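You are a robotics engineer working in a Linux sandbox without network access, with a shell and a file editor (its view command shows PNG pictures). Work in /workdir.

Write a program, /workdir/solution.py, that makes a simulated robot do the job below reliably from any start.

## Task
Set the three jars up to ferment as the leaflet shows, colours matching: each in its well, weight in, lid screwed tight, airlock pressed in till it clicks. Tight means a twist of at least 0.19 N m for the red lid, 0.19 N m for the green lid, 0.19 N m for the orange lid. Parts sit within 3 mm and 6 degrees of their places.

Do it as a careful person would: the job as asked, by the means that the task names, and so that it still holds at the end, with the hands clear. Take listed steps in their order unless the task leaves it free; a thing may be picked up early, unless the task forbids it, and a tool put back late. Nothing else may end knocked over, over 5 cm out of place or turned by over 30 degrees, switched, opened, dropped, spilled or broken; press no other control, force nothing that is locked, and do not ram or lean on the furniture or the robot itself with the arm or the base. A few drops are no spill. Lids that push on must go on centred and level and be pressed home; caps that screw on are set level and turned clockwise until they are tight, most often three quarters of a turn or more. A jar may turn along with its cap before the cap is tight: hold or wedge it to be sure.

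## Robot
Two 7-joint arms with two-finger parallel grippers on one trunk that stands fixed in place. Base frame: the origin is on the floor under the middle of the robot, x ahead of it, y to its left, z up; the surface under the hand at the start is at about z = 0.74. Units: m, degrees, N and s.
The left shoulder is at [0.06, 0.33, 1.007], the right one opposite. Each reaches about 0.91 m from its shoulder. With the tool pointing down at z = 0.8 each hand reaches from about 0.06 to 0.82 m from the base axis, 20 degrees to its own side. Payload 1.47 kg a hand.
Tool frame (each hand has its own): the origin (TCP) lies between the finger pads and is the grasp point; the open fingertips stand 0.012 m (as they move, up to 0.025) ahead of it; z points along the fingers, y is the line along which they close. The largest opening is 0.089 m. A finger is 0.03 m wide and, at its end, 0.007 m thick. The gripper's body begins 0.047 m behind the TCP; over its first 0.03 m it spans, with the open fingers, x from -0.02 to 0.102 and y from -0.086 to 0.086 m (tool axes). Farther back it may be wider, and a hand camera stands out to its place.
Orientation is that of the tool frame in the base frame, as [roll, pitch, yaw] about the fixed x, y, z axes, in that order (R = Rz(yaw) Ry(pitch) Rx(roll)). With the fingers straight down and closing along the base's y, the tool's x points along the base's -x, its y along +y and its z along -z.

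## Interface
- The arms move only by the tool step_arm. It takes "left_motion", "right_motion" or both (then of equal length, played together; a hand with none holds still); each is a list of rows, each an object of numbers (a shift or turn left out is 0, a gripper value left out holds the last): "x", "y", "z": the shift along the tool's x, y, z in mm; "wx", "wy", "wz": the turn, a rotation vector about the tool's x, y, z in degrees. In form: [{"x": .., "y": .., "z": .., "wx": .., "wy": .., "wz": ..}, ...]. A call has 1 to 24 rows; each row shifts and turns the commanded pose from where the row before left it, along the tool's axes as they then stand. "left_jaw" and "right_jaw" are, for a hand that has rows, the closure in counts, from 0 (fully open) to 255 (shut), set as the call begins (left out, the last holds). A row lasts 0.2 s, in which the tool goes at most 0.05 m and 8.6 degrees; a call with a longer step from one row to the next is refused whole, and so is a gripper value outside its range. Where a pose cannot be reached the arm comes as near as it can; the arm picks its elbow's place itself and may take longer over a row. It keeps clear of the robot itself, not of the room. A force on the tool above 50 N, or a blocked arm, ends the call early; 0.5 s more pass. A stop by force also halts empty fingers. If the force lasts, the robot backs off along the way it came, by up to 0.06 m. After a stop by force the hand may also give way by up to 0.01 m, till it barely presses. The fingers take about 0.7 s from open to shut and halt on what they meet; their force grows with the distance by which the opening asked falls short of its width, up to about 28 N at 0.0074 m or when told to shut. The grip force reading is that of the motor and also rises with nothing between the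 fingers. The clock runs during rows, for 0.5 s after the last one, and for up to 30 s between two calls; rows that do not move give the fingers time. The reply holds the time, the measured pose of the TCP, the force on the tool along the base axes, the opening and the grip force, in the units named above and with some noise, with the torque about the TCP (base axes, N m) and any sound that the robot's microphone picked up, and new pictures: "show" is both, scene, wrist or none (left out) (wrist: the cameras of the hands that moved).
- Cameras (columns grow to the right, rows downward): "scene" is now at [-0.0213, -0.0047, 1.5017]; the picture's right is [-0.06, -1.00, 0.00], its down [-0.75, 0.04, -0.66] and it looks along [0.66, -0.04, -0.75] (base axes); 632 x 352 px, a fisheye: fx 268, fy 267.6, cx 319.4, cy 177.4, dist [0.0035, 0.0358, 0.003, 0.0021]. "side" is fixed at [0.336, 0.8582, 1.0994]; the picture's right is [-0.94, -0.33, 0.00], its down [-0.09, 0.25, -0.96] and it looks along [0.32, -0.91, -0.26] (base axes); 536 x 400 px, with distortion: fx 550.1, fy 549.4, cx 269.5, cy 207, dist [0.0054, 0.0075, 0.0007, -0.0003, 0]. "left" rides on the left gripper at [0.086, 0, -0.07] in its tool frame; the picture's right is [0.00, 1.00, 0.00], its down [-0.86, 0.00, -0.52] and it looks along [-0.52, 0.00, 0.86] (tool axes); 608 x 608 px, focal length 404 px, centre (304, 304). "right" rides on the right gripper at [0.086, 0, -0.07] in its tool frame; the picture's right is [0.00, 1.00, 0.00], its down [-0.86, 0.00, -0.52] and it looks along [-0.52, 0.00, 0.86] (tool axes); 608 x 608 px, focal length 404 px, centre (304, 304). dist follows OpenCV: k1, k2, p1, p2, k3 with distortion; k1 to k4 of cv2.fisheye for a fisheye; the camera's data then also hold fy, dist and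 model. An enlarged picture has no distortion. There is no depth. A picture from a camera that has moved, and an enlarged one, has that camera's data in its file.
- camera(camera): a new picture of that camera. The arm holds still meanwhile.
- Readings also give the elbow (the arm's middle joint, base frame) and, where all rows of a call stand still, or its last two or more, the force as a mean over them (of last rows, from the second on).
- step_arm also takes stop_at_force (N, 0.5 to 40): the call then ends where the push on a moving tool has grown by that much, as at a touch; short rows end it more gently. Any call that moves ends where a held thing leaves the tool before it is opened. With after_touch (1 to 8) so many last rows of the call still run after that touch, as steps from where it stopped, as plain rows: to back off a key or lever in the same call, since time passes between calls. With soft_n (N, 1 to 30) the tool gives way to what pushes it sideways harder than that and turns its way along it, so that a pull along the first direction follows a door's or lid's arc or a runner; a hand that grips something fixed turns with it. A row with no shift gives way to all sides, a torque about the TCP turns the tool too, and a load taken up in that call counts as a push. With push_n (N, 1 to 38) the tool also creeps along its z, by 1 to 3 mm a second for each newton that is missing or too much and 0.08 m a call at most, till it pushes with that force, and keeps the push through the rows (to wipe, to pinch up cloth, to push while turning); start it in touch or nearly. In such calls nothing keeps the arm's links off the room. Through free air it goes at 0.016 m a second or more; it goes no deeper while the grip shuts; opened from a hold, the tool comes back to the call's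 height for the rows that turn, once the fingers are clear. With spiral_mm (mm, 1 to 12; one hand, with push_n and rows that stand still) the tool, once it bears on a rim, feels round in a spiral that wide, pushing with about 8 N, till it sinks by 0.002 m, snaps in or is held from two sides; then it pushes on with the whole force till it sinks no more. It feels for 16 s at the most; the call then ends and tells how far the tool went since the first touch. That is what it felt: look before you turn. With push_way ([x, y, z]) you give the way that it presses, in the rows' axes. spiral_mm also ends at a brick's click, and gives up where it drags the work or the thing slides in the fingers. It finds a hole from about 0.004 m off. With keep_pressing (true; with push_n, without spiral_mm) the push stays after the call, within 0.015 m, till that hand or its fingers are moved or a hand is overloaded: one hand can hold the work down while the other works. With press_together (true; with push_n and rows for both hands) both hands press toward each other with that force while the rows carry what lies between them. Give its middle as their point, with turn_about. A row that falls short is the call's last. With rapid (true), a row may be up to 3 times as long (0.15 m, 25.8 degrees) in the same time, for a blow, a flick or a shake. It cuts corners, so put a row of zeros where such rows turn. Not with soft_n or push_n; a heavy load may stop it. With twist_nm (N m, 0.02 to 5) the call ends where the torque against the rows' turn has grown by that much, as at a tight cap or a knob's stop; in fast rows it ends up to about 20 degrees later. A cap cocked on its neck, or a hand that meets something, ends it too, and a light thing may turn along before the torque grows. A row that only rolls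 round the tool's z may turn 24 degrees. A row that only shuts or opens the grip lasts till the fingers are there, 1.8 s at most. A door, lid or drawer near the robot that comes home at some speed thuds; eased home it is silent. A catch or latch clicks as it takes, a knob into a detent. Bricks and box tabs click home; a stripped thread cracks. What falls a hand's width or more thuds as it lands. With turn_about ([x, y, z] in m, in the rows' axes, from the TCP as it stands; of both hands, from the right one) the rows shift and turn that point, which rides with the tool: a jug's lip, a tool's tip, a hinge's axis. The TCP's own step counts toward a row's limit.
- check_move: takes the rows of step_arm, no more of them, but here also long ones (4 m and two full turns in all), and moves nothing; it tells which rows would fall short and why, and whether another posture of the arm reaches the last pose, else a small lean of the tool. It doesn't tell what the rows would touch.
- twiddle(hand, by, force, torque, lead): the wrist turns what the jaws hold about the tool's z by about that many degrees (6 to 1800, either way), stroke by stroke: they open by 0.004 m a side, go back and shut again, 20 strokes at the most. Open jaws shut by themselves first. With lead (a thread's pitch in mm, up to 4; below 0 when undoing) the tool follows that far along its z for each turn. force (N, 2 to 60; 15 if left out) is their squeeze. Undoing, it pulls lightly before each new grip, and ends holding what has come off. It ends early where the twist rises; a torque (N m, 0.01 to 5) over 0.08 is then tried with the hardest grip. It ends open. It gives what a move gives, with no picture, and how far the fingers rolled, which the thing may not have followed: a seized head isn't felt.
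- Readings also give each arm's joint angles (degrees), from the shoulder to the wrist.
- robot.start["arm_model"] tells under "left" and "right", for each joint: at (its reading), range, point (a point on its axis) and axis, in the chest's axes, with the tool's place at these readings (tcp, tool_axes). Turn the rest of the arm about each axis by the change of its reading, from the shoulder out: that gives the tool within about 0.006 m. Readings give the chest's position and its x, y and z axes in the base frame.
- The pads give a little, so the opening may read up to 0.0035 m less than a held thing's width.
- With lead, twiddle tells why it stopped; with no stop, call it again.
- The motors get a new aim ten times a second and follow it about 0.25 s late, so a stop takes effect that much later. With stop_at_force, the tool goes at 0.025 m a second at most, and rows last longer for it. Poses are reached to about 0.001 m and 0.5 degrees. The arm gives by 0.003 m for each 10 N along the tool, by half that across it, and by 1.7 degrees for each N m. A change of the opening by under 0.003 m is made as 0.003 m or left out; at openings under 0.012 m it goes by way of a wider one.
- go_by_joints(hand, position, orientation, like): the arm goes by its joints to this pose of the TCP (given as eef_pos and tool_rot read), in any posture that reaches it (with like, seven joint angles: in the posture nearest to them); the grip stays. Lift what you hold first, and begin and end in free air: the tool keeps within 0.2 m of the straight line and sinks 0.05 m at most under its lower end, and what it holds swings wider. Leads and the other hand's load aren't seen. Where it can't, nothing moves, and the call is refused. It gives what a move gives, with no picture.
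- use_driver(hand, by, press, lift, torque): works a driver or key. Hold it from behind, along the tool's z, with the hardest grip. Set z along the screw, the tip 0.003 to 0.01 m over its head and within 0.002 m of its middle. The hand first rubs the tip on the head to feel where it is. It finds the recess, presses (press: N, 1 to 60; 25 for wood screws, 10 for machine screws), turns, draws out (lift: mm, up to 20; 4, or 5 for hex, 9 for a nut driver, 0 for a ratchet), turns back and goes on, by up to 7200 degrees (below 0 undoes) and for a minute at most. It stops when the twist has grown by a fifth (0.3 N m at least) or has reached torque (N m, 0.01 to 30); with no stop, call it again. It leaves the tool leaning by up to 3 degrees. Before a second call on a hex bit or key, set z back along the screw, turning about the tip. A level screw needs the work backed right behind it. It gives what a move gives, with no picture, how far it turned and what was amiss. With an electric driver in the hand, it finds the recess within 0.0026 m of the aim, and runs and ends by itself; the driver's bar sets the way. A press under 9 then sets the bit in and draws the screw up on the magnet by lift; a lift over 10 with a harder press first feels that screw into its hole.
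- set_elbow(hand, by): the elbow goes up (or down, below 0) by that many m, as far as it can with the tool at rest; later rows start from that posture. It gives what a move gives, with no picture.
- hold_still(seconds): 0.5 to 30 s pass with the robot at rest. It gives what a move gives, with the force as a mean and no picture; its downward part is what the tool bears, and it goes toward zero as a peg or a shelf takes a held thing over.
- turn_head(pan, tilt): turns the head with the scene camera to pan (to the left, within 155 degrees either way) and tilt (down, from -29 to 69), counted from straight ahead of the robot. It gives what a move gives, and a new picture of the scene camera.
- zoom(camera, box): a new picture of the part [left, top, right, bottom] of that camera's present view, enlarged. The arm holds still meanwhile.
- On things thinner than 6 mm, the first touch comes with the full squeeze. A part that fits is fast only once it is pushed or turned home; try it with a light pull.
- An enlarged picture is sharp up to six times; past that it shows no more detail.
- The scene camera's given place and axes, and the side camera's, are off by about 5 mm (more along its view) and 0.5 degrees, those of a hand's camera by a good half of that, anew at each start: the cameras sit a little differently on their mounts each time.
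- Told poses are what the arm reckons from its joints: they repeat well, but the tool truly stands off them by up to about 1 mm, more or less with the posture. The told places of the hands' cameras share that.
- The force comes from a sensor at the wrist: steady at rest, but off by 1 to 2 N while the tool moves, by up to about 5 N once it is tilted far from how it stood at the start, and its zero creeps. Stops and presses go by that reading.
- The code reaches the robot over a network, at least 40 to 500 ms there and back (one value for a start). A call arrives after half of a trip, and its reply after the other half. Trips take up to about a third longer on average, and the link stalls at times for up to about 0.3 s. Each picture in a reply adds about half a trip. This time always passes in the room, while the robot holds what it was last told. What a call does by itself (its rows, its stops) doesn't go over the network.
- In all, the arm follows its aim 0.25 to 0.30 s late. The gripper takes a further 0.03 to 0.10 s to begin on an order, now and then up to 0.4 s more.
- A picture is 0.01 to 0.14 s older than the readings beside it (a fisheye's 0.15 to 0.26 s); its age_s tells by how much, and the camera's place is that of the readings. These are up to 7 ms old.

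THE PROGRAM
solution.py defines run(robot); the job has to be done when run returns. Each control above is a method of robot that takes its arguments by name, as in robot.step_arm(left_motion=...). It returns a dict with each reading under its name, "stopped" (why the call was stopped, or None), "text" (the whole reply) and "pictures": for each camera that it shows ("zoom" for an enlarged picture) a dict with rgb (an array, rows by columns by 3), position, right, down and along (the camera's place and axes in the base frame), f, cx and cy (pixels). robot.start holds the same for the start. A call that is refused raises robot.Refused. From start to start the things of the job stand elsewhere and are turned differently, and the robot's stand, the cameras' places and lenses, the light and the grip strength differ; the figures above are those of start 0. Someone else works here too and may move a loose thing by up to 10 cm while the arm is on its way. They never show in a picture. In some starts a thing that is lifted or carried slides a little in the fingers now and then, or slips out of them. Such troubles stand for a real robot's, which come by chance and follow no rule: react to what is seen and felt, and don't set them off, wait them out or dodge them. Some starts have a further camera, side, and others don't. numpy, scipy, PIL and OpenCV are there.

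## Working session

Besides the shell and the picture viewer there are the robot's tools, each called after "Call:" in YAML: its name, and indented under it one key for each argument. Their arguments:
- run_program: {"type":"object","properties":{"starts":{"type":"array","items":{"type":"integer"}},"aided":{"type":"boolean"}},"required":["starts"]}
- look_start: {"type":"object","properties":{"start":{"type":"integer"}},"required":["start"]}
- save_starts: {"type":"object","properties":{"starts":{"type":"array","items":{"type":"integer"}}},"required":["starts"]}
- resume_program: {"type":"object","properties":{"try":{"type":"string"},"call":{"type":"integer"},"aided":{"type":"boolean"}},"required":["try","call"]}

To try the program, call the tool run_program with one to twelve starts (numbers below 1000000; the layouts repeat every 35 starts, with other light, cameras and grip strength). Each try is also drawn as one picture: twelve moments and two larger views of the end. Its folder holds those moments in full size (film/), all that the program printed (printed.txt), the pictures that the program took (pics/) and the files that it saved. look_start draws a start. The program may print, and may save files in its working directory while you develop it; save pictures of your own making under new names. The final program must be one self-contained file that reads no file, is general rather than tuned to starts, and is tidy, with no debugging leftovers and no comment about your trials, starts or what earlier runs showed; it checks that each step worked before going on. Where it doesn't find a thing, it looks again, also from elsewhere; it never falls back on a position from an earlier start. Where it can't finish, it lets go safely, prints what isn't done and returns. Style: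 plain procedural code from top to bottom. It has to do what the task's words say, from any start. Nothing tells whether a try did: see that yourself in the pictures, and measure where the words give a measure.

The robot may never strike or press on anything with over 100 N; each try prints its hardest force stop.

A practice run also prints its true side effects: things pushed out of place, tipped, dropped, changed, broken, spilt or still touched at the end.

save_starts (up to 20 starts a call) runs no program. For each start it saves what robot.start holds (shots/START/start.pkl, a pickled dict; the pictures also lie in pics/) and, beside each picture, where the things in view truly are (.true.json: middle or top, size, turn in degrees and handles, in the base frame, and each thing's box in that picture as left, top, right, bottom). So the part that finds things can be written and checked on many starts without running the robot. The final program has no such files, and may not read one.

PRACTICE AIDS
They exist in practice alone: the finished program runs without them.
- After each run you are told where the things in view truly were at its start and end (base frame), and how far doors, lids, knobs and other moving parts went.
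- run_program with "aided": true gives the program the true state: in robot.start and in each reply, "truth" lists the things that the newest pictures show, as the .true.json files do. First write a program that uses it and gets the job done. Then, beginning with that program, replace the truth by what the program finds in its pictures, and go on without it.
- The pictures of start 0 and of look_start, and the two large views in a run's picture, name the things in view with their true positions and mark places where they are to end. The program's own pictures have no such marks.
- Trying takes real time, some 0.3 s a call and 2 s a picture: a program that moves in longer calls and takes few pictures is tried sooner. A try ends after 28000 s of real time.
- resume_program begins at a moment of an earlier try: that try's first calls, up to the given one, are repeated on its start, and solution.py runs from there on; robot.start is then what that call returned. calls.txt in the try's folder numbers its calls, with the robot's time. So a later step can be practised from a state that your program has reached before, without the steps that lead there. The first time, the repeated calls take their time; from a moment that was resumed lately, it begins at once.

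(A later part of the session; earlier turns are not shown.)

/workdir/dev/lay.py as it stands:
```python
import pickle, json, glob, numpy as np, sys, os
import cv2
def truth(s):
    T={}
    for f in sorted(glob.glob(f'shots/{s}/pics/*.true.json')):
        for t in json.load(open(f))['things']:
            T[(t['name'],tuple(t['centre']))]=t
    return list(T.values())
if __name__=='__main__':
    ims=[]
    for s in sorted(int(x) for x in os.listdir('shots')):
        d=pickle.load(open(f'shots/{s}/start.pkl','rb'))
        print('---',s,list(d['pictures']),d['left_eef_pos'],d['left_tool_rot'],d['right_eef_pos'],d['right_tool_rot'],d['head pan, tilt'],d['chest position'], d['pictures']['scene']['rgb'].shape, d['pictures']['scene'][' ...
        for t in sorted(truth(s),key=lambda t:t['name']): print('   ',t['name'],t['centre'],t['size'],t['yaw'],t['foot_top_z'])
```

View /workdir/dev/m.png

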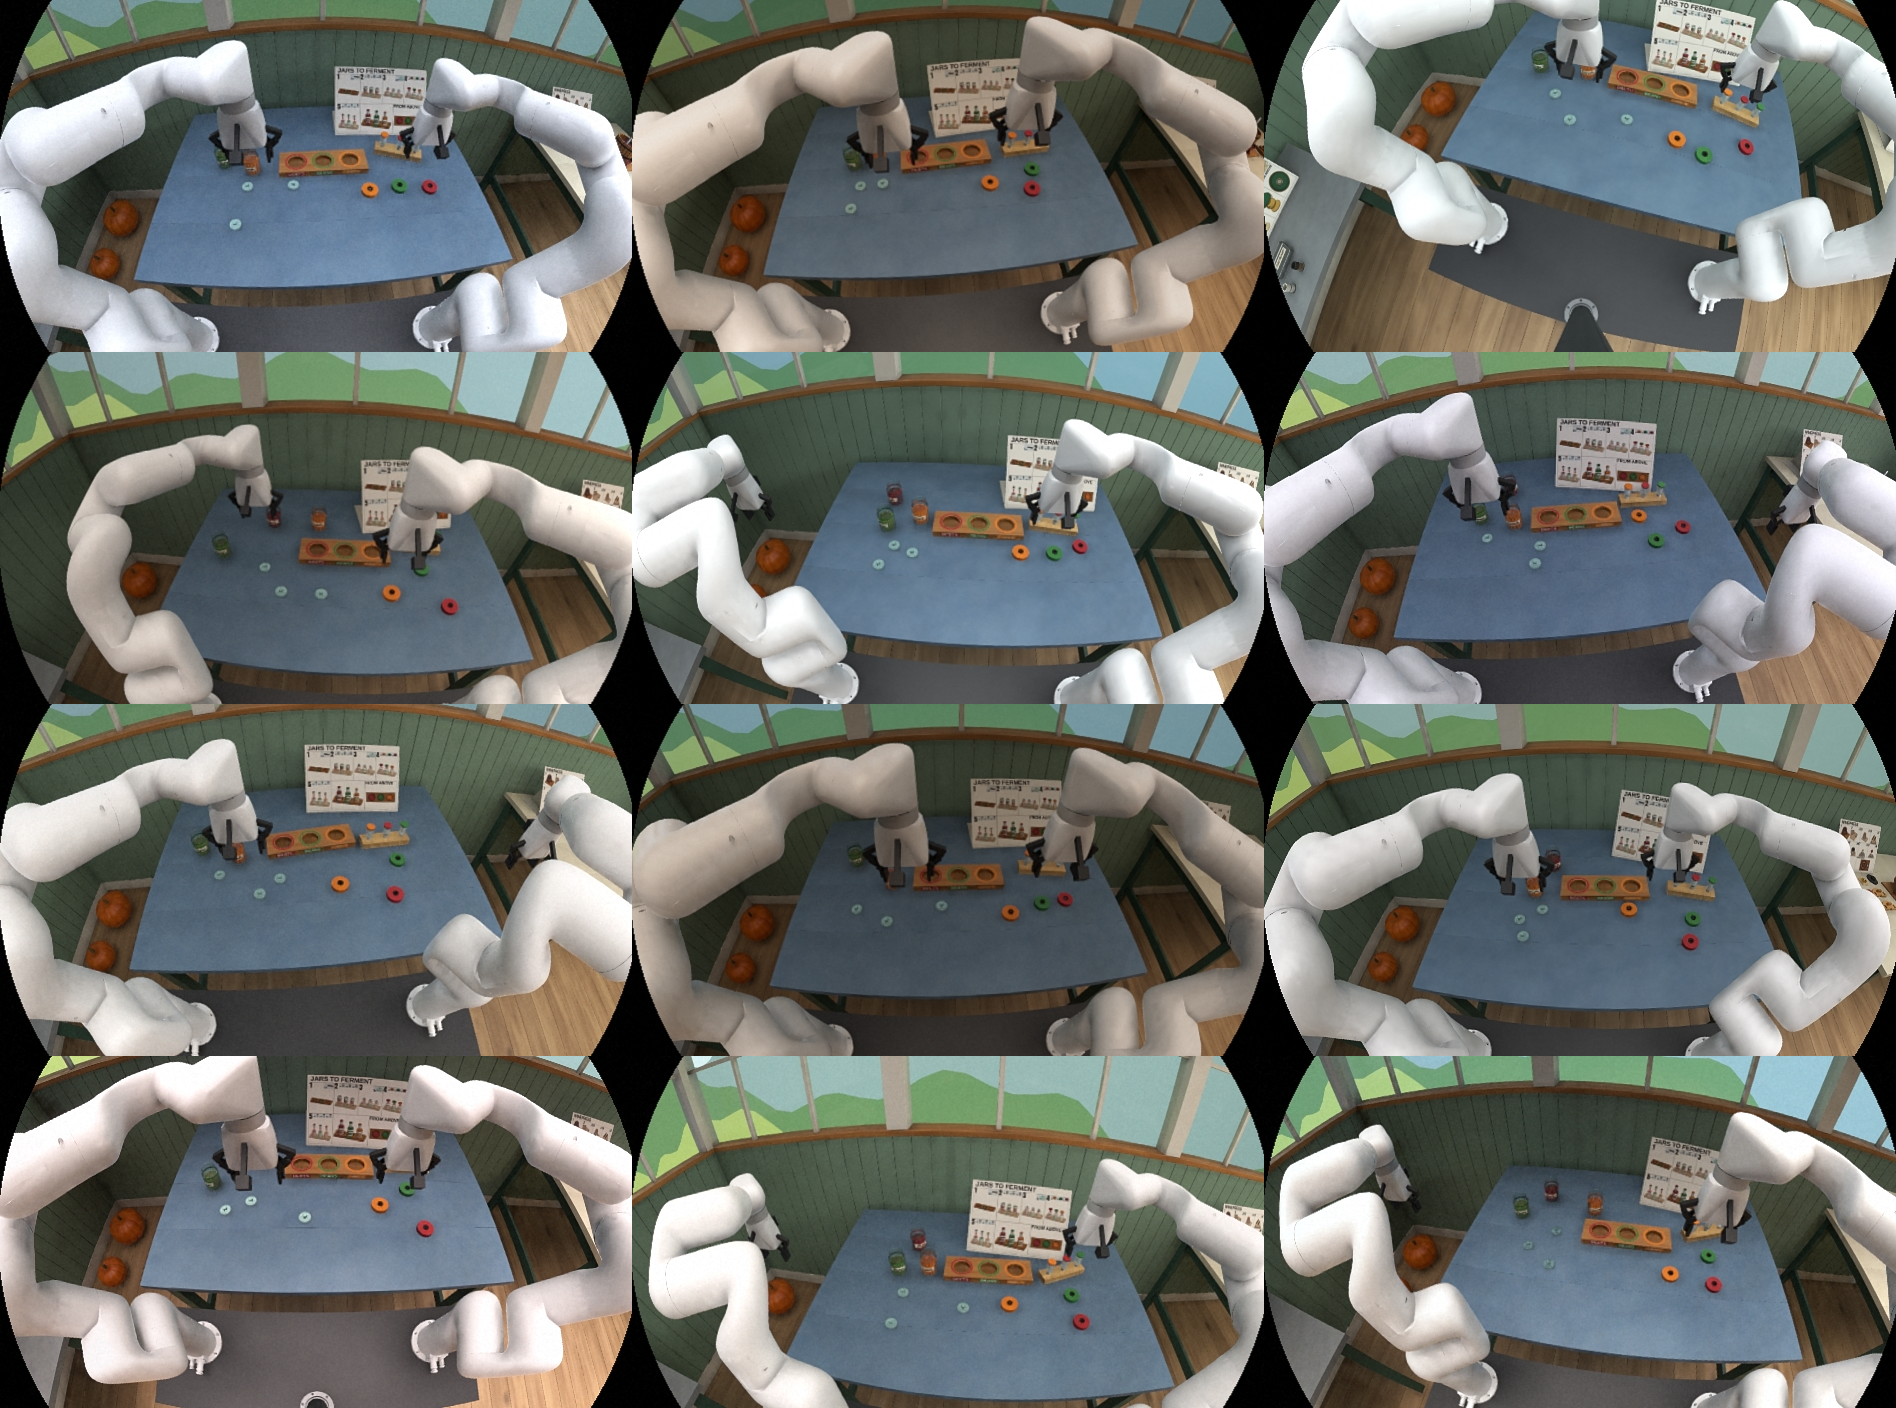

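```bash
cd /workdir; cat > dev/stats.py <<'E'
import sys,os; sys.path.insert(0,'dev')
from lay import truth
import numpy as np, collections
D=collections.defaultdict(list)
for s in sorted(int(x) for x in os.listdir('shots')):
    for t in truth(s): D[t['name']].append(t['centre']+[t['yaw']]+t['size'])
for k,v in sorted(D.items()):
    v=np.array(v); print(k,len(v),v.min(0),v.max(0))
E
python3 dev/stats.py
cat > solution.py <<'E'
import numpy as np, cv2
from scipy.spatial.transform import Rotation as Rot
def run(robot):
    r=robot.go_by_joints(hand='left',position=[0.45,0.55,1.05],orientation=[180,0,180]); print(r['text'])
    r=robot.go_by_joints(hand='right',position=[0.40,-0.55,1.05],orientation=[180,0,180]); print(r['text'])
    r=robot.turn_head(pan=-5,tilt=40); print(r['text'])
    T={t['name']:t for t in r['truth']} if isinstance(r['truth'],list) else {t['name']:t for t in r['truth']['things']}
    print(r['truth'])
    b=T['leaflet']['box']
    r=robot.zoom(camera='scene',box=[b[0]-5,b[1]-5,b[2]+5,b[3]+5]); print(r['text']); print({k:(v if k!='rgb' else v.shape) for k,v in r['pictures']['zoom'].items()})
    r=robot.zoom(camera='scene',box=[200,120,440,260]); print(r['text'])
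    L=T['leaflet']['centre']
    r=robot.go_by_joints(hand='right',position=[0.62,L[1],1.05],orientation=[180,30,180]); print(r['text'])
    r=robot.camera(camera='right')
    r=robot.zoom(camera='right',box=[100,100,500,500]); print({k:(v if k!='rgb' else v.shape) for k,v in r['pictures']['zoom'].items()})
    r=robot.go_by_joints(hand='right',position=[0.62,L[1],1.05],orientation=[180,-30,180]); print(r['text'])
    r=robot.camera(camera='right')
    r=robot.zoom(camera='side',box=[40,220,240,380])
    r=robot.zoom(camera='side',box=[230,150,390,260])
E
```

```text
airlock stand 11 [ 6.94e-01 -4.02e-01  7.54e-01 -1.07e+02  2.00e-01  5.50e-02  2.80e-02] [ 7.58e-01 -3.40e-01  7.54e-01 -6.90e+01  2.00e-01  5.50e-02  2.80e-02]
bean jar 20 [ 6.31e-01  2.92e-01  7.94e-01 -1.25e+02  6.30e-02  6.30e-02  1.08e-01] [  0.831   0.425   0.794 -57.      0.063   0.063   0.108]
beet jar 20 [ 7.09e-01  1.67e-01  7.94e-01 -1.18e+02  6.30e-02  6.30e-02  1.08e-01] [  0.876   0.32    0.794 -43.      0.063   0.063   0.108]
carrot jar 20 [ 6.51e-01  5.80e-02  7.94e-01 -1.23e+02  6.30e-02  6.30e-02  1.08e-01] [ 8.35e-01  2.31e-01  7.94e-01 -6.60e+01  6.30e-02  6.30e-02  1.08e-01]
glass weight 60 [ 4.42e-01  1.50e-02  7.51e-01 -1.29e+02  4.20e-02  4.20e-02  2.20e-02] [ 7.06e-01  3.66e-01  7.51e-01 -5.00e+01  4.20e-02  4.20e-02  2.20e-02]
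green airlock 20 [ 6.82e-01 -4.71e-01  7.93e-01 -1.09e+02  3.30e-02  3.30e-02  8.30e-02] [ 7.80e-01 -4.06e-01  7.93e-01 -6.90e+01  3.30e-02  3.30e-02  8.30e-02]
green lid 20 [ 4.68e-01 -3.80e-01  7.50e-01 -1.26e+02  6.00e-02  6.00e-02  2.00e-02] [ 6.40e-01 -2.21e-01  7.50e-01 -5.30e+01  6.00e-02  6.00e-02  2.00e-02]
jar board 20 [ 6.74e-01 -6.20e-02  7.54e-01 -9.50e+01  3.40e-01  1.10e-01  2.80e-02] [ 7.27e-01 -4.20e-02  7.54e-01 -8.40e+01  3.40e-01  1.10e-01  2.80e-02]
leaflet 2 [  0.923  -0.207   0.873 -95.      0.42    0.193   0.265] [  0.942  -0.184   0.873 -79.      0.42    0.193   0.265]
orange airlock 20 [ 7.01e-01 -3.33e-01  7.93e-01 -1.09e+02  3.30e-02  3.30e-02  8.30e-02] [ 7.79e-01 -2.66e-01  7.93e-01 -6.90e+01  3.30e-02  3.30e-02  8.30e-02]
orange lid 20 [ 4.81e-01 -2.98e-01  7.50e-01 -1.22e+02  6.00e-02  6.00e-02  2.00e-02] [ 6.67e-01 -1.34e-01  7.50e-01 -5.70e+01  6.00e-02  6.00e-02  2.00e-02]
red airlock 20 [ 6.94e-01 -4.02e-01  7.93e-01 -1.09e+02  3.30e-02  3.30e-02  8.30e-02] [ 7.58e-01 -3.36e-01  7.93e-01 -6.90e+01  3.30e-02  3.30e-02  8.30e-02]
red lid 20 [ 4.39e-01 -4.93e-01  7.50e-01 -1.28e+02  6.00e-02  6.00e-02  2.00e-02] [ 6.45e-01 -3.20e-01  7.50e-01 -6.30e+01  6.00e-02  6.00e-02  2.00e-02]
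```

Call:
run_program:
  starts: [0]
  aided: true

```text
start 0: the program crashed; ended at 10 s after 3 calls; force stops 0; side effects: none; picture: runs/002_start0/film.png
truly, at the start (base frame, m): jar board middle [0.707, -0.058, 0.754], turned -89.0 degrees; beet jar middle [0.832, 0.262, 0.794], turned -63.0 degrees; glass weight middle [0.442, 0.254, 0.751], turned -113.0 degrees; bean jar middle [0.73, 0.337, 0.794], turned -79.0 degrees; glass weight middle [0.607, 0.23, 0.751], turned -97.0 degrees; carrot jar middle [0.687, 0.216, 0.794], turned -112.0 degrees; glass weight middle [0.607, 0.058, 0.751], turned -79.0 degrees; red lid middle [0.565, -0.458, 0.75], turned -86.0 degrees; red airlock middle [0.758, -0.377, 0.793], turned -107.0 degrees; green lid middle [0.577, -0.336, 0.75], turned -72.0 degrees; green airlock middle [0.737, -0.443, 0.793], turned -107.0 degrees; orange lid middle [0.564, -0.219, 0.75], turned -87.0 degrees; orange airlock middle [0.779, -0.31, 0.793], turned -107.0 degrees; airlock stand middle [0.758, -0.377, 0.754], turned -107.0 degrees
truly, at the end (base frame, m): jar board middle [0.707, -0.058, 0.754], turned -89.0 degrees; beet jar middle [0.832, 0.262, 0.794], turned -63.0 degrees; glass weight middle [0.442, 0.254, 0.751], turned -113.0 degrees; bean jar middle [0.73, 0.337, 0.794], turned -79.0 degrees; glass weight middle [0.607, 0.23, 0.751], turned -97.0 degrees; carrot jar middle [0.687, 0.216, 0.794], turned -112.0 degrees; glass weight middle [0.607, 0.058, 0.751], turned -79.0 degrees; red lid middle [0.565, -0.458, 0.75], turned -86.0 degrees; red airlock middle [0.758, -0.377, 0.793], turned -107.0 degrees; green lid middle [0.577, -0.336, 0.75], turned -72.0 degrees; green airlock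 middle [0.737, -0.443, 0.793], turned -107.0 degrees; orange lid middle [0.564, -0.219, 0.75], turned -87.0 degrees; orange airlock middle [0.779, -0.31, 0.793], turned -107.0 degrees
02, 0.01]
right_finger_gap: 0.0889
right_grip_force: 0.1
right_joint angles: [63.4, -59.2, -59.3, 113.8, -48.8, 101.3, -170.1]
right_elbow: [-0.0058, -0.5629, 1.1799]
chest position: [0.0, -0.0002, 1.0071]
chest axes: [[1.0, 0.0, 0.0], [0.0, 1.0, 0.0], [0.0, 0.0, 1.0]]
head pan, tilt: [-4.9, 39.9]
[{'name': 'jar board', 'centre': [0.707, -0.058, 0.754], 'size': [0.34, 0.11, 0.028], 'yaw': -89.0, 'tilt': 0, 'foot_top_z': [0.74, 0.768]}, {'name': 'beet jar', 'centre': [0.832, 0.262, 0.794], 'size': [0.063, 0.063, 0.108], 'yaw': -63.0, 'tilt': 0, 'foot_top_z': [0.74, 0.848]}, {'name': 'glass weight', 'centre': [0.442, 0.254, 0.751], 'size': [0.042, 0.042, 0.022], 'yaw': -113.0, 'tilt': 0, 'foot_top_z': [0.74, 0.762]}, {'name': 'bean jar', 'centre': [0.73, 0.337, 0.794], 'size': [0.063, 0.063, 0.108], 'yaw': -79.0, 'tilt': 0, 'foot_top_z': [0.74, 0.848]}, {'name': 'glass weight', 'centre': [0.607, 0.23, 0.751], 'size': [0.042, 0.042, 0.022], 'yaw': -97.0, 'tilt': 0, 'foot_top_z': [0.74, 0.762]}, {'name': 'carrot jar', 'centre': [0.687, 0.216, 0.794], 'size': [0.063, 0.063, 0.108], 'yaw': -112.0, 'tilt': 0, 'foot_top_z': [0.74, 0.848]}, {'name': 'glass weight', 'centre': [0.607, 0.058, 0.751], 'size': [0.042, 0.042, 0.022], 'yaw': -79.0, 'tilt': 0, 'foot_top_z': [0.74, 0.762]}, {'name': 'red lid', 'centre': [0.565, -0.458, 0.75], 'size': [0.06, 0.06, 0.02], 'yaw': -86.0, 'tilt': 0, 'foot_top_z': [0.74, 0.76]}, {'name': 'red airlock', 'centre': [0.758, -0.377, 0.793], 'size': [0.033, 0.033, 0.083], 'yaw': -107.0, 'tilt': 0, 'foot_top_z': [0.752, 0.835]}, {'name': 'green lid', 'centre': [0.577, -0.336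, 0.75], 'size': [0.06, 0.06, 0.02], 'yaw': -72.0, 'tilt': 0, 'foot_top_z': [0.74, 0.76]}, {'name': 'green airlock', 'centre': [0.737, -0.443, 0.793], 'size': [0.033, 0.033, 0.083], 'yaw': -107.0, 'tilt': 0, 'foot_top_z': [0.752, 0.835]}, {'name': 'orange lid', 'centre': [0.564, -0.219, 0.75], 'size': [0.06, 0.06, 0.02], 'yaw': -87.0, 'tilt': 0, 'foot_top_z': [0.74, 0.76]}, {'name': 'orange airlock', 'centre': [0.779, -0.31, 0.793], 'size': [0.033, 0.033, 0.083], 'yaw': -107.0, 'tilt': 0, 'foot_top_z': [0.752, 0.835]}]
Traceback (most recent call last):
  File "solution.py", line 9, in run
    b=T['leaflet']['box']
      ~^^^^^^^^^^^
KeyError: 'leaflet'
```

```bash
cd /workdir; ls runs/002_start0 runs/002_start0/*; cat runs/002_start0/calls.txt; cat > solution.py <<'E'
import numpy as np, cv2
from scipy.spatial.transform import Rotation as Rot
def run(robot):
    r=robot.go_by_joints(hand='left',position=[0.45,0.55,1.05],orientation=[180,0,180]); print(r['text'])
    r=robot.go_by_joints(hand='right',position=[0.40,-0.55,1.05],orientation=[180,0,180]); print(r['text'])
    r=robot.turn_head(pan=-12,tilt=35); print(r['text'])
    r=robot.zoom(camera='scene',box=[260,120,390,220]); print(r['text']); print({k:(v if k!='rgb' else v.shape) for k,v in r['pictures']['zoom'].items()})
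    r=robot.zoom(camera='scene',box=[150,160,430,300]); print(r['text'])
    r=robot.go_by_joints(hand='right',position=[0.68,-0.23,1.0],orientation=[180,30,180]); print(r['text'])
    r=robot.camera(camera='right')
    r=robot.zoom(camera='right',box=[100,100,500,500]); print({k:(v if k!='rgb' else v.shape) for k,v in r['pictures']['zoom'].items()})
    r=robot.go_by_joints(hand='right',position=[0.68,-0.23,1.0],orientation=[180,-30,180]); print(r['text'])
    r=robot.camera(camera='right')
    r=robot.zoom(camera='side',box=[40,220,240,380])
    r=robot.zoom(camera='side',box=[230,150,390,260])
E
```

```text
runs/002_start0/calls.txt
runs/002_start0/film.png
runs/002_start0/printed.txt
runs/002_start0/solution.py

runs/002_start0:
calls.txt
film
film.png
pics
printed.txt
solution.py

runs/002_start0/film:
00_0s.png
01_0s.png
02_6s.png
03_6s.png
04_6s.png
05_6s.png
06_9s.png
07_9s.png
08_9s.png
09_9s.png
10_10s.png
11_10s.png

runs/002_start0/pics:
000_left.json
000_left.png
000_right.json
000_right.png
000_scene.json
000_scene.png
000_side.json
000_side.png
004_scene.json
004_scene.png
1 6.0 s go_by_joints
2 7.9 s go_by_joints
3 9.3 s turn_head
```

Call:
run_program:
  starts: [0]
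  aided: true

```text
start 0: the program crashed; ended at 15 s after 9 calls; force stops 0; side effects: none; picture: runs/003_start0/film.png
truly, at the start (base frame, m): jar board middle [0.707, -0.058, 0.754], turned -89.0 degrees; beet jar middle [0.832, 0.262, 0.794], turned -63.0 degrees; glass weight middle [0.442, 0.254, 0.751], turned -113.0 degrees; bean jar middle [0.73, 0.337, 0.794], turned -79.0 degrees; glass weight middle [0.607, 0.23, 0.751], turned -97.0 degrees; carrot jar middle [0.687, 0.216, 0.794], turned -112.0 degrees; glass weight middle [0.607, 0.058, 0.751], turned -79.0 degrees; red lid middle [0.565, -0.458, 0.75], turned -86.0 degrees; red airlock middle [0.758, -0.377, 0.793], turned -107.0 degrees; green lid middle [0.577, -0.336, 0.75], turned -72.0 degrees; green airlock middle [0.737, -0.443, 0.793], turned -107.0 degrees; orange lid middle [0.564, -0.219, 0.75], turned -87.0 degrees; orange airlock middle [0.779, -0.31, 0.793], turned -107.0 degrees; airlock stand middle [0.758, -0.377, 0.754], turned -107.0 degrees
truly, at the end (base frame, m): jar board middle [0.707, -0.058, 0.754], turned -89.0 degrees; beet jar middle [0.832, 0.262, 0.794], turned -63.0 degrees; glass weight middle [0.442, 0.254, 0.751], turned -113.0 degrees; bean jar middle [0.73, 0.337, 0.794], turned -79.0 degrees; glass weight middle [0.607, 0.23, 0.751], turned -97.0 degrees; carrot jar middle [0.687, 0.216, 0.794], turned -112.0 degrees; glass weight middle [0.607, 0.058, 0.751], turned -79.0 degrees; red lid middle [0.565, -0.458, 0.75], turned -86.0 degrees; red airlock middle [0.758, -0.377, 0.793], turned -107.0 degrees; green lid middle [0.577, -0.336, 0.75], turned -72.0 degrees; green airlock middle [0.737, -0.443, 0.793], turned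 -107.0 degrees; orange lid middle [0.564, -0.219, 0.75], turned -87.0 degrees; orange airlock middle [0.779, -0.31, 0.793], turned -107.0 degrees; airlock stand middle [0.758, -0.377, 0.754], turned -107.0 degrees; leaflet middle [0.98, -0.336, 0.873], turned -91.0 degrees
49.9, 99.4, 110.9]
left_elbow: [0.249, 0.192, 1.191]
right_eef_pos: [0.4009, -0.5492, 1.0501]
right_tool_rot: [179.9, -0.1, -179.9]
right_contact_force: [0.0, 0.3, 0.2]
right_wrist_torque: [-0.04, 0.0, 0.01]
right_finger_gap: 0.0889
right_grip_force: 0.0
right_joint angles: [63.7, -59.1, -59.4, 113.6, -48.7, 101.3, -169.9]
right_elbow: [-0.005, -0.5628, 1.1799]
chest position: [0.0, -0.0002, 1.0071]
chest axes: [[1.0, 0.0, 0.0], [0.0, 1.0, 0.0], [0.0, 0.0, 1.0]]
head pan, tilt: [-12.0, 35.0]
4.69 times; it has an f, cx and cy of its own
{'position': array([-0.0131, -0.019 ,  1.5218]), 'right': array([-0.2085, -0.978 ,  0.    ]), 'down': array([-0.5611,  0.1196, -0.819 ]), 'along': array([ 0.801 , -0.1708, -0.5737]), 'f': 1256.6, 'cx': 287.6, 'cy': 352.7, 'age_s': 0.19, 'rgb': (632, 632, 3)}
1.88 times; it has an f, cx and cy of its own
t: 13.5
left_eef_pos: [0.4497, 0.5505, 1.0499]
left_tool_rot: [179.9, 0.1, 180.0]
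left_contact_force: [0.1, -0.3, 0.4]
left_wrist_torque: [0.05, 0.01, 0.0]
left_finger_gap: 0.0889
left_grip_force: 0.0
left_joint angles: [-132.1, -55.5, 66.1, 106.0, 49.9, 99.4, 110.9]
left_elbow: [0.249, 0.192, 1.191]
right_eef_pos: [0.6805, -0.2289, 0.9997]
right_tool_rot: [-179.7, 29.8, -179.8]
right_contact_force: [0.1, 0.3, 0.5]
right_wrist_torque: [-0.03, 0.05, -0.02]
right_finger_gap: 0.0889
right_grip_force: 0.0
right_joint angles: [125.9, -34.0, -102.5, 105.3, -57.9, 47.5, -133.8]
right_elbow: [0.2029, -0.44, 1.2439]
chest position: [0.0, -0.0001, 1.0071]
chest axes: [[1.0, 0.0001, 0.0], [-0.0001, 1.0, 0.0], [0.0, 0.0, 1.0]]
head pan, tilt: [-12.0, 35.0]
{'position': array([ 0.5716, -0.2289,  1.0185]), 'right': array([-1.0e-04,  1.0e+00, -3.1e-03]), 'down': array([0.4852, 0.0027, 0.8743]), 'along': array([ 0.8743, -0.0014, -0.4852]), 'f': 613.8, 'cx': 310.1, 'cy': 310.1, 'age_s': 0.124, 'rgb': (608, 608, 3)}
Traceback (most recent call last):
  File "solution.py", line 12, in run
    r=robot.go_by_joints(hand='right',position=[0.68,-0.23,1.0],orientation=[180,-30,180]); print(r['text'])
Refused: it found no way there; nothing moved
```

```bash
cd /workdir; ls runs/003_start0/pics
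```

```text
000_left.json
000_left.png
000_right.json
000_right.png
000_scene.json
000_scene.png
000_side.json
000_side.png
004_scene.json
004_scene.png
005_zoom.json
005_zoom.png
006_zoom.json
006_zoom.png
008_right.json
008_right.png
009_zoom.json
009_zoom.png
```

View /workdir/runs/003_start0/pics/005_zoom.png

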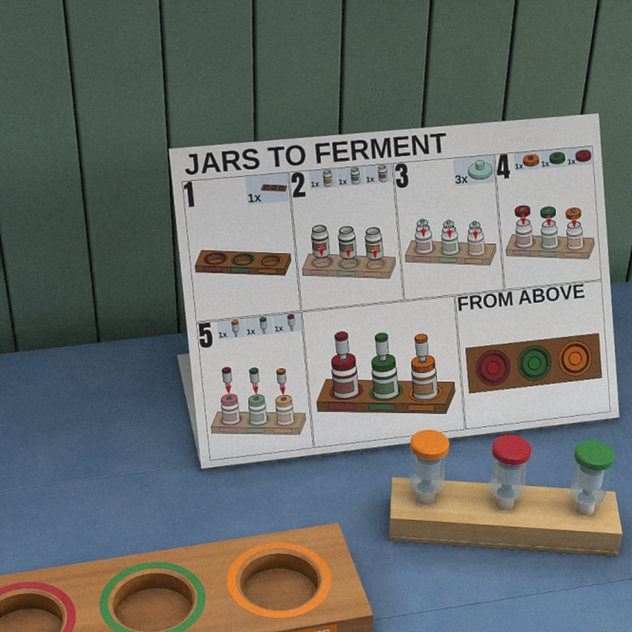

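View /workdir/runs/003_start0/pics/008_right.png

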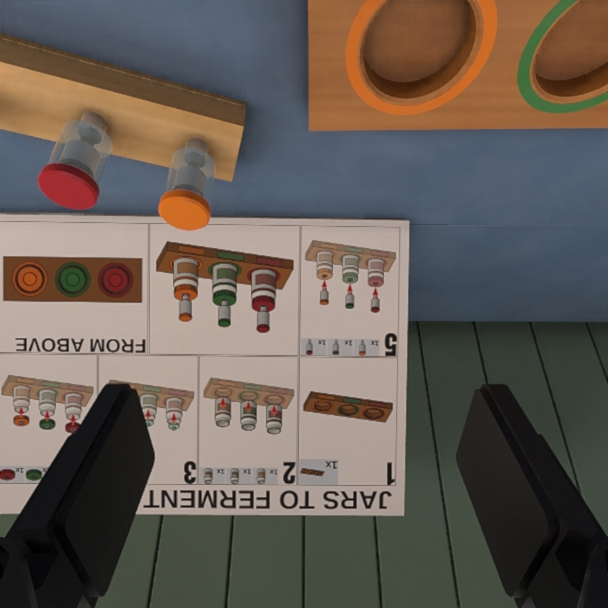

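View /workdir/runs/003_start0/pics/006_zoom.png

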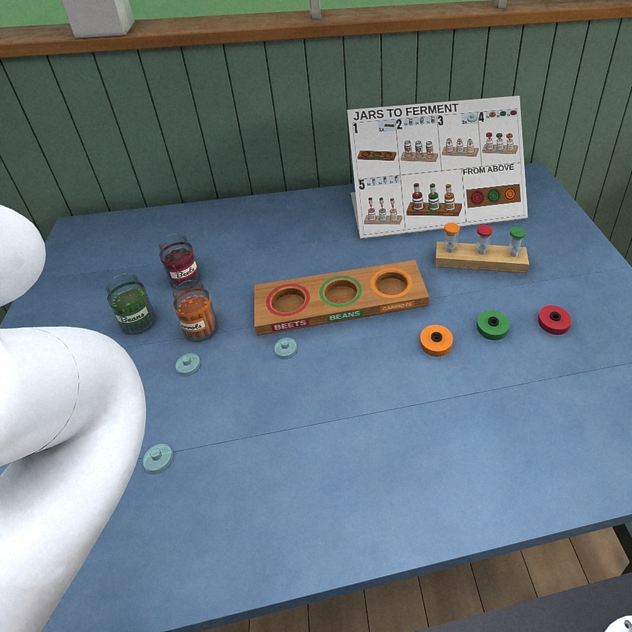

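View /workdir/runs/003_start0/film.png

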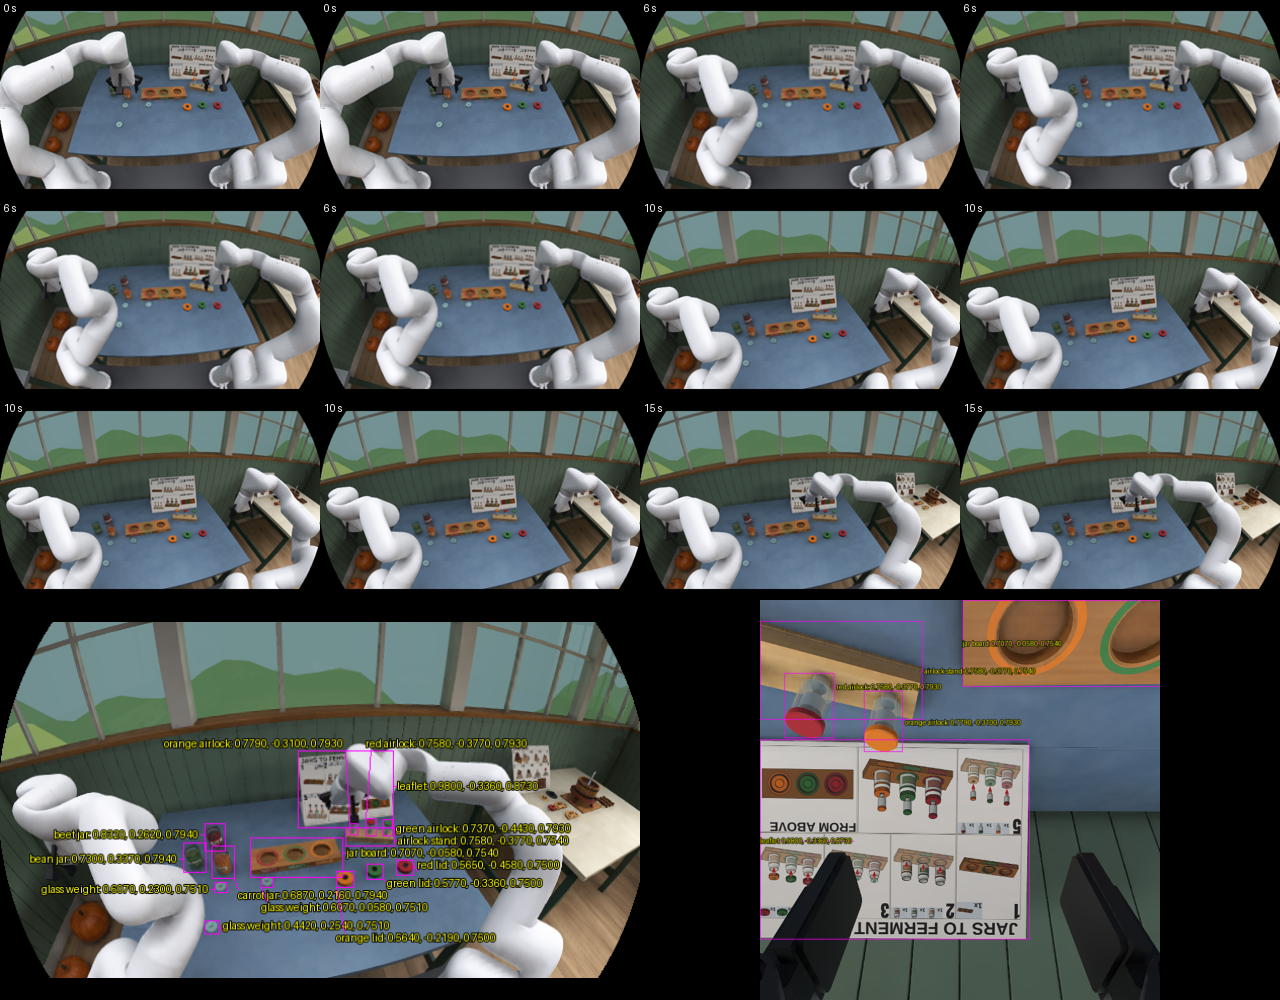

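```bash
cd /workdir; python3 -c "
import pickle
for s in range(20):
    d=pickle.load(open(f'shots/{s}/start.pkl','rb'))
    print(s,d['left_joint angles'],d['right_joint angles'])
"
cat > dev/kin.py <<'E'
import numpy as np, pickle
from scipy.spatial.transform import Rotation as Rot
def load(s=0):
    d=pickle.load(open(f'/workdir/shots/{s}/start.pkl','rb')); return d
def fk(m,q,chest=np.array([0,0,1.007])):
    R=np.eye(3); t=np.zeros(3); pts=[]; axs=[]
    for i in range(7):
        p=R@np.array(m['point'][i])+t; a=R@np.array(m['axis'][i]); a/=np.linalg.norm(a)
        pts.append(p+chest); axs.append(a)
        Q=Rot.from_rotvec(a*np.radians(q[i]-m['at'][i])).as_matrix()
        R=Q@R; t=Q@(t-p)+p
    return R@np.array(m['tcp'])+t+chest, R@np.array(m['tool_axes']).T, np.array(pts), np.array(axs)
if __name__=='__main__':
    np.set_printoptions(precision=4,suppress=True)
    d=load(0)
    for h in ('left','right'):
        m=d['arm_model'][h]
        print(*fk(m,[0]*7),sep='\n')
    print(fk(d['arm_model']['right'],[125.9, -34.0, -102.5, 105.3, -57.9, 47.5, -133.8])[:2])
E
python3 dev/kin.py
```

```text
0 [48.0, -11.2, -19.5, 113.2, -3.8, 77.5, -150.3] [79.9, -25.3, -69.5, 118.3, -24.8, 72.8, -159.9]
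1 [49.9, -15.7, -11.3, 115.1, -3.1, 80.2, -140.5] [79.5, -32.5, -44.8, 116.5, -22.2, 88.0, -139.6]
2 [39.6, -12.7, -13.7, 122.5, -3.2, 69.9, -152.5] [-73.1, 22.3, 90.3, 109.2, -23.4, 72.4, -155.4]
3 [-27.2, 23.0, 45.8, 90.5, -16.9, 73.7, -159.0] [82.1, -26.0, -49.8, 122.7, -20.3, 75.6, -139.6]
4 [-36.3, 7.9, -3.5, 102.5, 0.6, 69.7, 140.2] [96.0, -31.3, -69.0, 117.7, -29.9, 76.7, -142.1]
5 [38.8, -16.8, -14.1, 115.9, -4.1, 80.4, -153.9] [-55.6, -15.1, 7.6, 123.4, 2.1, 71.6, 131.0]
6 [40.3, -10.1, -12.6, 118.4, -2.3, 71.5, -151.4] [-55.5, -15.2, 7.5, 122.4, 2.2, 72.8, 131.2]
7 [37.9, -13.7, -0.3, 111.0, -0.1, 82.7, -142.4] [75.2, -42.1, -40.9, 120.7, -26.1, 93.1, -139.2]
8 [39.5, -16.0, -14.6, 119.7, -4.1, 75.8, -153.5] [-63.5, 32.0, 92.7, 108.2, -33.1, 75.9, -141.6]
9 [61.0, -22.4, -22.3, 120.1, -8.4, 80.9, -138.4] [79.4, -33.0, -48.0, 126.0, -24.4, 78.6, -138.5]
10 [4.4, 10.7, -44.1, 102.5, 7.9, 69.9, 138.0] [106.8, -34.6, -85.6, 101.8, -34.8, 82.7, -152.8]
11 [-37.7, 7.4, -3.2, 99.5, 0.4, 73.1, 139.1] [79.4, -32.6, -44.5, 116.3, -22.2, 88.2, -139.6]
12 [38.7, -18.1, -14.7, 119.1, -4.6, 78.4, -154.4] [76.1, -39.6, -43.3, 123.6, -26.0, 87.7, -138.8]
13 [40.0, -12.8, -13.6, 118.2, -3.2, 74.2, -152.5] [80.6, -30.1, -49.1, 125.4, -23.0, 76.6, -138.7]
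14 [40.2, -9.9, -12.6, 120.0, -2.3, 69.6, -151.4] [82.0, -30.4, -48.6, 121.7, -22.8, 80.3, -138.4]
15 [40.4, -6.9, -11.7, 120.9, -1.5, 65.9, -150.6] [91.1, -31.6, -62.6, 122.7, -29.1, 75.3, -139.5]
16 [-36.9, 7.8, -3.4, 102.5, 0.5, 69.7, 139.5] [80.5, -32.2, -47.2, 121.8, -23.3, 82.0, -138.6]
17 [52.3, -10.5, -22.9, 113.5, -4.2, 76.3, -149.4] [-13.1, -17.4, -29.4, 123.3, -8.9, 72.2, 141.3]
18 [39.9, -14.4, -14.2, 117.5, -3.7, 76.6, -152.9] [-106.3, -26.3, 89.8, 105.3, 27.2, 76.3, 156.4]
19 [43.5, -16.4, -6.4, 118.5, -1.8, 77.8, -142.2] [112.3, -41.6, -86.7, 97.3, -41.7, 86.7, -150.4]
[-0.0411  0.3301  1.8893]
[[-1.     -0.      0.    ]
 [ 0.     -1.      0.0001]
 [ 0.      0.0001  1.    ]]
[[ 0.06    0.33    1.007 ]
 [ 0.06    0.33    1.007 ]
 [ 0.06    0.33    1.3   ]
 [ 0.1125  0.33    1.3   ]
 [ 0.035   0.3301  1.6425]
 [ 0.035   0.3301  1.6425]
 [-0.0411  0.3301  1.7395]]
[[ 0.      0.     -1.    ]
 [-0.      1.      0.    ]
 [ 0.     -0.     -1.    ]
 [ 0.      1.     -0.    ]
 [ 0.     -0.     -1.    ]
 [ 0.0001  1.     -0.    ]
 [-0.     -0.0001 -1.    ]]
[-0.0409 -0.3299  1.8893]
[[-1.     -0.0004  0.    ]
 [ 0.0004 -1.     -0.0001]
 [ 0.     -0.0001  1.    ]]
[[ 0.06   -0.33    1.007 ]
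 [ 0.06   -0.33    1.007 ]
 [ 0.06   -0.33    1.3   ]
 [ 0.1125 -0.3299  1.3   ]
 [ 0.0351 -0.33    1.6425]
 [ 0.0351 -0.33    1.6425]
 [-0.0409 -0.3299  1.7395]]
[[ 0.      0.      1.    ]
 [ 0.0001  1.      0.    ]
 [-0.     -0.      1.    ]
 [ 0.0002  1.      0.    ]
 [ 0.     -0.      1.    ]
 [ 0.0002  1.      0.0001]
 [ 0.     -0.0001  1.    ]]
(array([ 0.6804, -0.2292,  0.9996]), array([[-0.8684, -0.0007,  0.4958],
       [-0.0024,  1.    , -0.0028],
       [-0.4958, -0.0036, -0.8684]]))
```

```bash
cd /workdir; cat > dev/base.py <<'E'
import math, time
import cv2
import numpy as np
from scipy.spatial.transform import Rotation as Rot
from scipy.optimize import least_squares
np.set_printoptions(precision=4,suppress=True)
S={}
def tool(az,tilt,spin=0.0):
    return (Rot.from_euler('z',az,degrees=True)*Rot.from_euler('y',-tilt,degrees=True)*Rot.from_euler('z',spin,degrees=True)*Rot.from_euler('x',180,degrees=True)).as_matrix()
def call(name,**kw):
    r=getattr(S['robot'],name)(**kw)
    if 'left_eef_pos' in r: S['last']=r
    if r.get('truth'): S['truth']=r['truth']
    return r
def pose(h):
    r=S['last']; return np.array(r[h+'_eef_pos']),Rot.from_euler('xyz',r[h+'_tool_rot'],degrees=True).as_matrix()
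def fk(h,q):
    m=S['robot'].start['arm_model'][h] if 'arm_model' in S['robot'].start else S['model'][h]
    R=np.eye(3); t=np.zeros(3); pts=[]; axs=[]; chest=np.array([0,0,1.007])
    for i in range(7):
        p=R@np.array(m['point'][i])+t; a=R@np.array(m['axis'][i]); a/=np.linalg.norm(a)
        pts.append(p+chest); axs.append(a)
        Q=Rot.from_rotvec(a*np.radians(q[i]-m['at'][i])).as_matrix()
        R=Q@R; t=Q@(t-p)+p
    return R@np.array(m['tcp'])+t+chest, R@np.array(m['tool_axes']).T, np.array(pts), np.array(axs)
def rows(p0,R0,p1,R1,step=0.04,turn=7.0):
    rv=Rot.from_matrix(R0.T@R1).as_rotvec(degrees=True)
    n=max(1,math.ceil(np.linalg.norm(p1-p0)/step),math.ceil(np.linalg.norm(rv)/turn))
    out=[];R=R0
    for i in range(n):
        d=R.T@(p1-p0)/n*1000; w=rv/n
        out.append(dict(zip(('x','y','z','wx','wy','wz'),map(float,[*d,*w]))))
        R=R@Rot.from_rotvec(w,degrees=True).as_matrix()
    return out
def brief(h,r,tag=''):
    t=r['text'].split('\n'); extra=[l for l in t if not l.startswith(('left_','right_','chest','head','t:'))]
    print(tag,h,'t',r.get('t'),r[h+'_eef_pos'],r[h+'_tool_rot'],'F',r[h+'_contact_force'],'T',r[h+'_wrist_torque'],'gap',r[h+'_finger_gap'],r[h+'_grip_force'],'q',r[h+'_joint angles'],'stop',r['stopped'],extra)
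def move(h,p,R=None,step=0.04,turn=7.0,jaw=None,tag='',**kw):
    p0,R0=pose(h); R=R0 if R is None else R
    rs=rows(p0,R0,np.array(p,float),R,step,turn)
    if jaw is not None: kw[h+'_jaw']=int(jaw)
    for i in range(0,len(rs),24):
        r=call('step_arm',**{h+'_motion':rs[i:i+24]},**kw)
        if r['stopped']: break
    brief(h,r,tag); return r
def jaw(h,c,n=5,**kw):
    r=call('step_arm',**{h+'_motion':[{'z':0.0}]*n,h+'_jaw':int(c)},**kw); brief(h,r,'jaw'); return r
def joints(h,p,R,like=None):
    kw={} if like is None else {'like':[float(x) for x in like]}
    r=call('go_by_joints',hand=h,position=[float(x) for x in p],orientation=Rot.from_matrix(R).as_euler('xyz',degrees=True).tolist(),**kw); brief(h,r,'joints'); return r
def project(pic,P):
    d=np.asarray(P,float)-pic['position']; z=d@pic['along']
    return np.stack([pic['cx']+pic['f']*(d@pic['right'])/z,pic['cy']+pic['f']*(d@pic['down'])/z],-1)
def zoom_at(h,P,half):
    p,R=pose(h); pic={'position':p+R@[0.086,0,-0.07],'right':R@[0,1,0],'down':R@[-0.856,0,-0.517],'along':R@[-0.517,0,0.856],'f':403.8,'cx':304,'cy':304}
    u,v=project(pic,P); k=403.8*half/((np.array(P)-pic['position'])@pic['along'])
    return call('zoom',camera=h,box=[int(max(0,u-k)),int(max(0,v-k)),int(min(608,u+k)),int(min(608,v+k))])['pictures']['zoom']
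def init(robot):
    S['robot']=robot; S['last']=robot.start; S['truth']=robot.start.get('truth')
def T(name,near=None):
    c=[np.array(t['centre']) for t in S['truth'] if t['name']==name]
    if near is not None: c.sort(key=lambda x:np.linalg.norm(x[:2]-np.array(near)[:2]))
    return c[0]
E
cat > dev/e1.py <<'E'
def run(robot):
    init(robot)
    joints('left',[0.45,0.30,1.0],tool(0,20),like=[0,0,0,110,0,70,0])
    joints('right',[0.45,-0.33,1.0],tool(0,20),like=[0,0,0,110,0,70,0])
    call('camera',camera='left');call('camera',camera='right')
    move('left',[0.56,0.216,0.86],tool(0,80))
    call('camera',camera='left')
    zoom_at('left',[0.687,0.216,0.794],0.075)
    zoom_at('left',[0.607,0.23,0.751],0.03)
    move('left',[0.6,0.216,0.90],tool(0,31))
    call('camera',camera='left')
    zoom_at('left',[0.687,0.216,0.83],0.05)
    zoom_at('left',[0.607,0.23,0.751],0.03)
    move('right',[0.50,-0.336,0.83],tool(0,31))
    call('camera',camera='right')
    zoom_at('right',[0.577,-0.336,0.75],0.04)
    move('right',[0.62,-0.336,0.84],tool(0,85))
    call('camera',camera='right')
    zoom_at('right',[0.758,-0.377,0.793],0.06)
    move('right',[0.7,-0.3,0.9],tool(0,85))
    call('camera',camera='right')
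    zoom_at('right',[0.92,-0.34,0.81],0.07)
    zoom_at('right',[0.95,-0.27,0.90],0.12)
    call('zoom',camera='side',box=[60,240,200,380])
    call('zoom',camera='side',box=[315,320,385,390])
    call('zoom',camera='side',box=[305,180,375,250])
    call('zoom',camera='side',box=[235,155,305,225])
E
cat dev/base.py dev/e1.py > solution.py
```

```text
(no output)
```

Call:
run_program:
  starts: [0]
  aided: true

```text
start 0: the program ran to its end; ended at 29 s after 26 calls; force stops 0; side effects: none; picture: runs/004_start0/film.png
truly, at the start (base frame, m): jar board middle [0.707, -0.058, 0.754], turned -89.0 degrees; beet jar middle [0.832, 0.262, 0.794], turned -63.0 degrees; glass weight middle [0.442, 0.254, 0.751], turned -113.0 degrees; bean jar middle [0.73, 0.337, 0.794], turned -79.0 degrees; glass weight middle [0.607, 0.23, 0.751], turned -97.0 degrees; carrot jar middle [0.687, 0.216, 0.794], turned -112.0 degrees; glass weight middle [0.607, 0.058, 0.751], turned -79.0 degrees; red lid middle [0.565, -0.458, 0.75], turned -86.0 degrees; red airlock middle [0.758, -0.377, 0.793], turned -107.0 degrees; green lid middle [0.577, -0.336, 0.75], turned -72.0 degrees; green airlock middle [0.737, -0.443, 0.793], turned -107.0 degrees; orange lid middle [0.564, -0.219, 0.75], turned -87.0 degrees; orange airlock middle [0.779, -0.31, 0.793], turned -107.0 degrees; airlock stand middle [0.758, -0.377, 0.754], turned -107.0 degrees
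truly, at the end (base frame, m): jar board middle [0.707, -0.058, 0.754], turned -89.0 degrees; beet jar middle [0.832, 0.262, 0.794], turned -63.0 degrees; glass weight middle [0.442, 0.254, 0.751], turned -113.0 degrees; bean jar middle [0.73, 0.337, 0.794], turned -79.0 degrees; glass weight middle [0.607, 0.23, 0.751], turned -97.0 degrees; carrot jar middle [0.687, 0.216, 0.794], turned -112.0 degrees; glass weight middle [0.607, 0.058, 0.751], turned -79.0 degrees; red lid middle [0.565, -0.458, 0.75], turned -86.0 degrees; red airlock middle [0.758, -0.377, 0.793], turned -107.0 degrees; green lid middle [0.577, -0.336, 0.75], turned -72.0 degrees; green airlock middle [0.737, -0.443, 0.793], turned -107.0 degrees; orange lid middle [0.564, -0.219, 0.75], turned -87.0 degrees; orange airlock middle [0.779, -0.31, 0.793], turned -107.0 degrees; airlock stand middle [0.758, -0.377, 0.754], turned -107.0 degrees; leaflet middle [0.98, -0.336, 0.873], turned -91.0 degrees
joints left t 3.6 [0.4498, 0.3009, 1.0001] [179.9, -20.0, 0.1] F [-0.1, 0.2, 0.7] T [-0.04, 0.01, -0.01] gap 0.0889 0.1 q [-26.0, -35.3, 27.8, 146.1, 21.6, 47.3, -12.1] stop None []
joints right t 7.5 [0.4497, -0.3302, 0.9999] [180.0, -20.1, 0.0] F [0.2, 0.2, 0.6] T [-0.03, 0.06, 0.0] gap 0.0889 0.1 q [-28.9, -35.1, 25.9, 146.4, 22.3, 47.3, -17.3] stop None []
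 left t 11.1 [0.5606, 0.2154, 0.8601] [-179.5, -79.7, -0.5] F [-0.4, -0.4, 0.2] T [-0.02, -0.02, 0.06] gap 0.0889 0.1 q [2.4, 47.8, 22.1, 142.8, 19.7, -92.9, -12.7] stop None ["left joints allow a turn about the tool's z of: [290.0, -190.0]"]
 left t 15.8 [0.5987, 0.2169, 0.8981] [-179.9, -31.4, 0.0] F [-0.5, 0.0, 0.4] T [-0.02, -0.05, 0.0] gap 0.0889 0.1 q [-6.9, 24.4, 34.7, 103.9, 131.8, -34.2, -122.4] stop None ["left joints allow a turn about the tool's z of: [70.0, -330.0]"]
 right t 19.8 [0.4998, -0.3364, 0.8295] [-179.9, -30.9, -0.4] F [-0.2, 0.3, 0.1] T [-0.04, -0.02, -0.03] gap 0.0889 0.0 q [3.0, 1.5, -6.1, 158.8, -8.4, -11.2, 5.9] stop None ["right joints allow a turn about the tool's z of: [180.0, -250.0]"]
 right t 23.2 [0.6198, -0.3359, 0.8404] [-178.8, -84.9, -1.2] F [0.0, 0.4, 0.5] T [-0.02, 0.07, -0.07] gap 0.0889 0.0 q [3.2, 54.5, -4.5, 132.1, 0.3, -91.4, 3.8] stop None ["right joints allow a turn about the tool's z of: [270.0, -270.0]"]
 right t 25.6 [0.7006, -0.2986, 0.9] [-178.8, -85.0, -1.2] F [0.2, 0.1, 0.4] T [-0.01, 0.07, -0.03] gap 0.0889 0.1 q [6.7, 47.0, -2.3, 122.4, 5.1, -74.3, 0.9] stop None ["right joints allow a turn about the tool's z of: [280.0, -280.0]"]
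```

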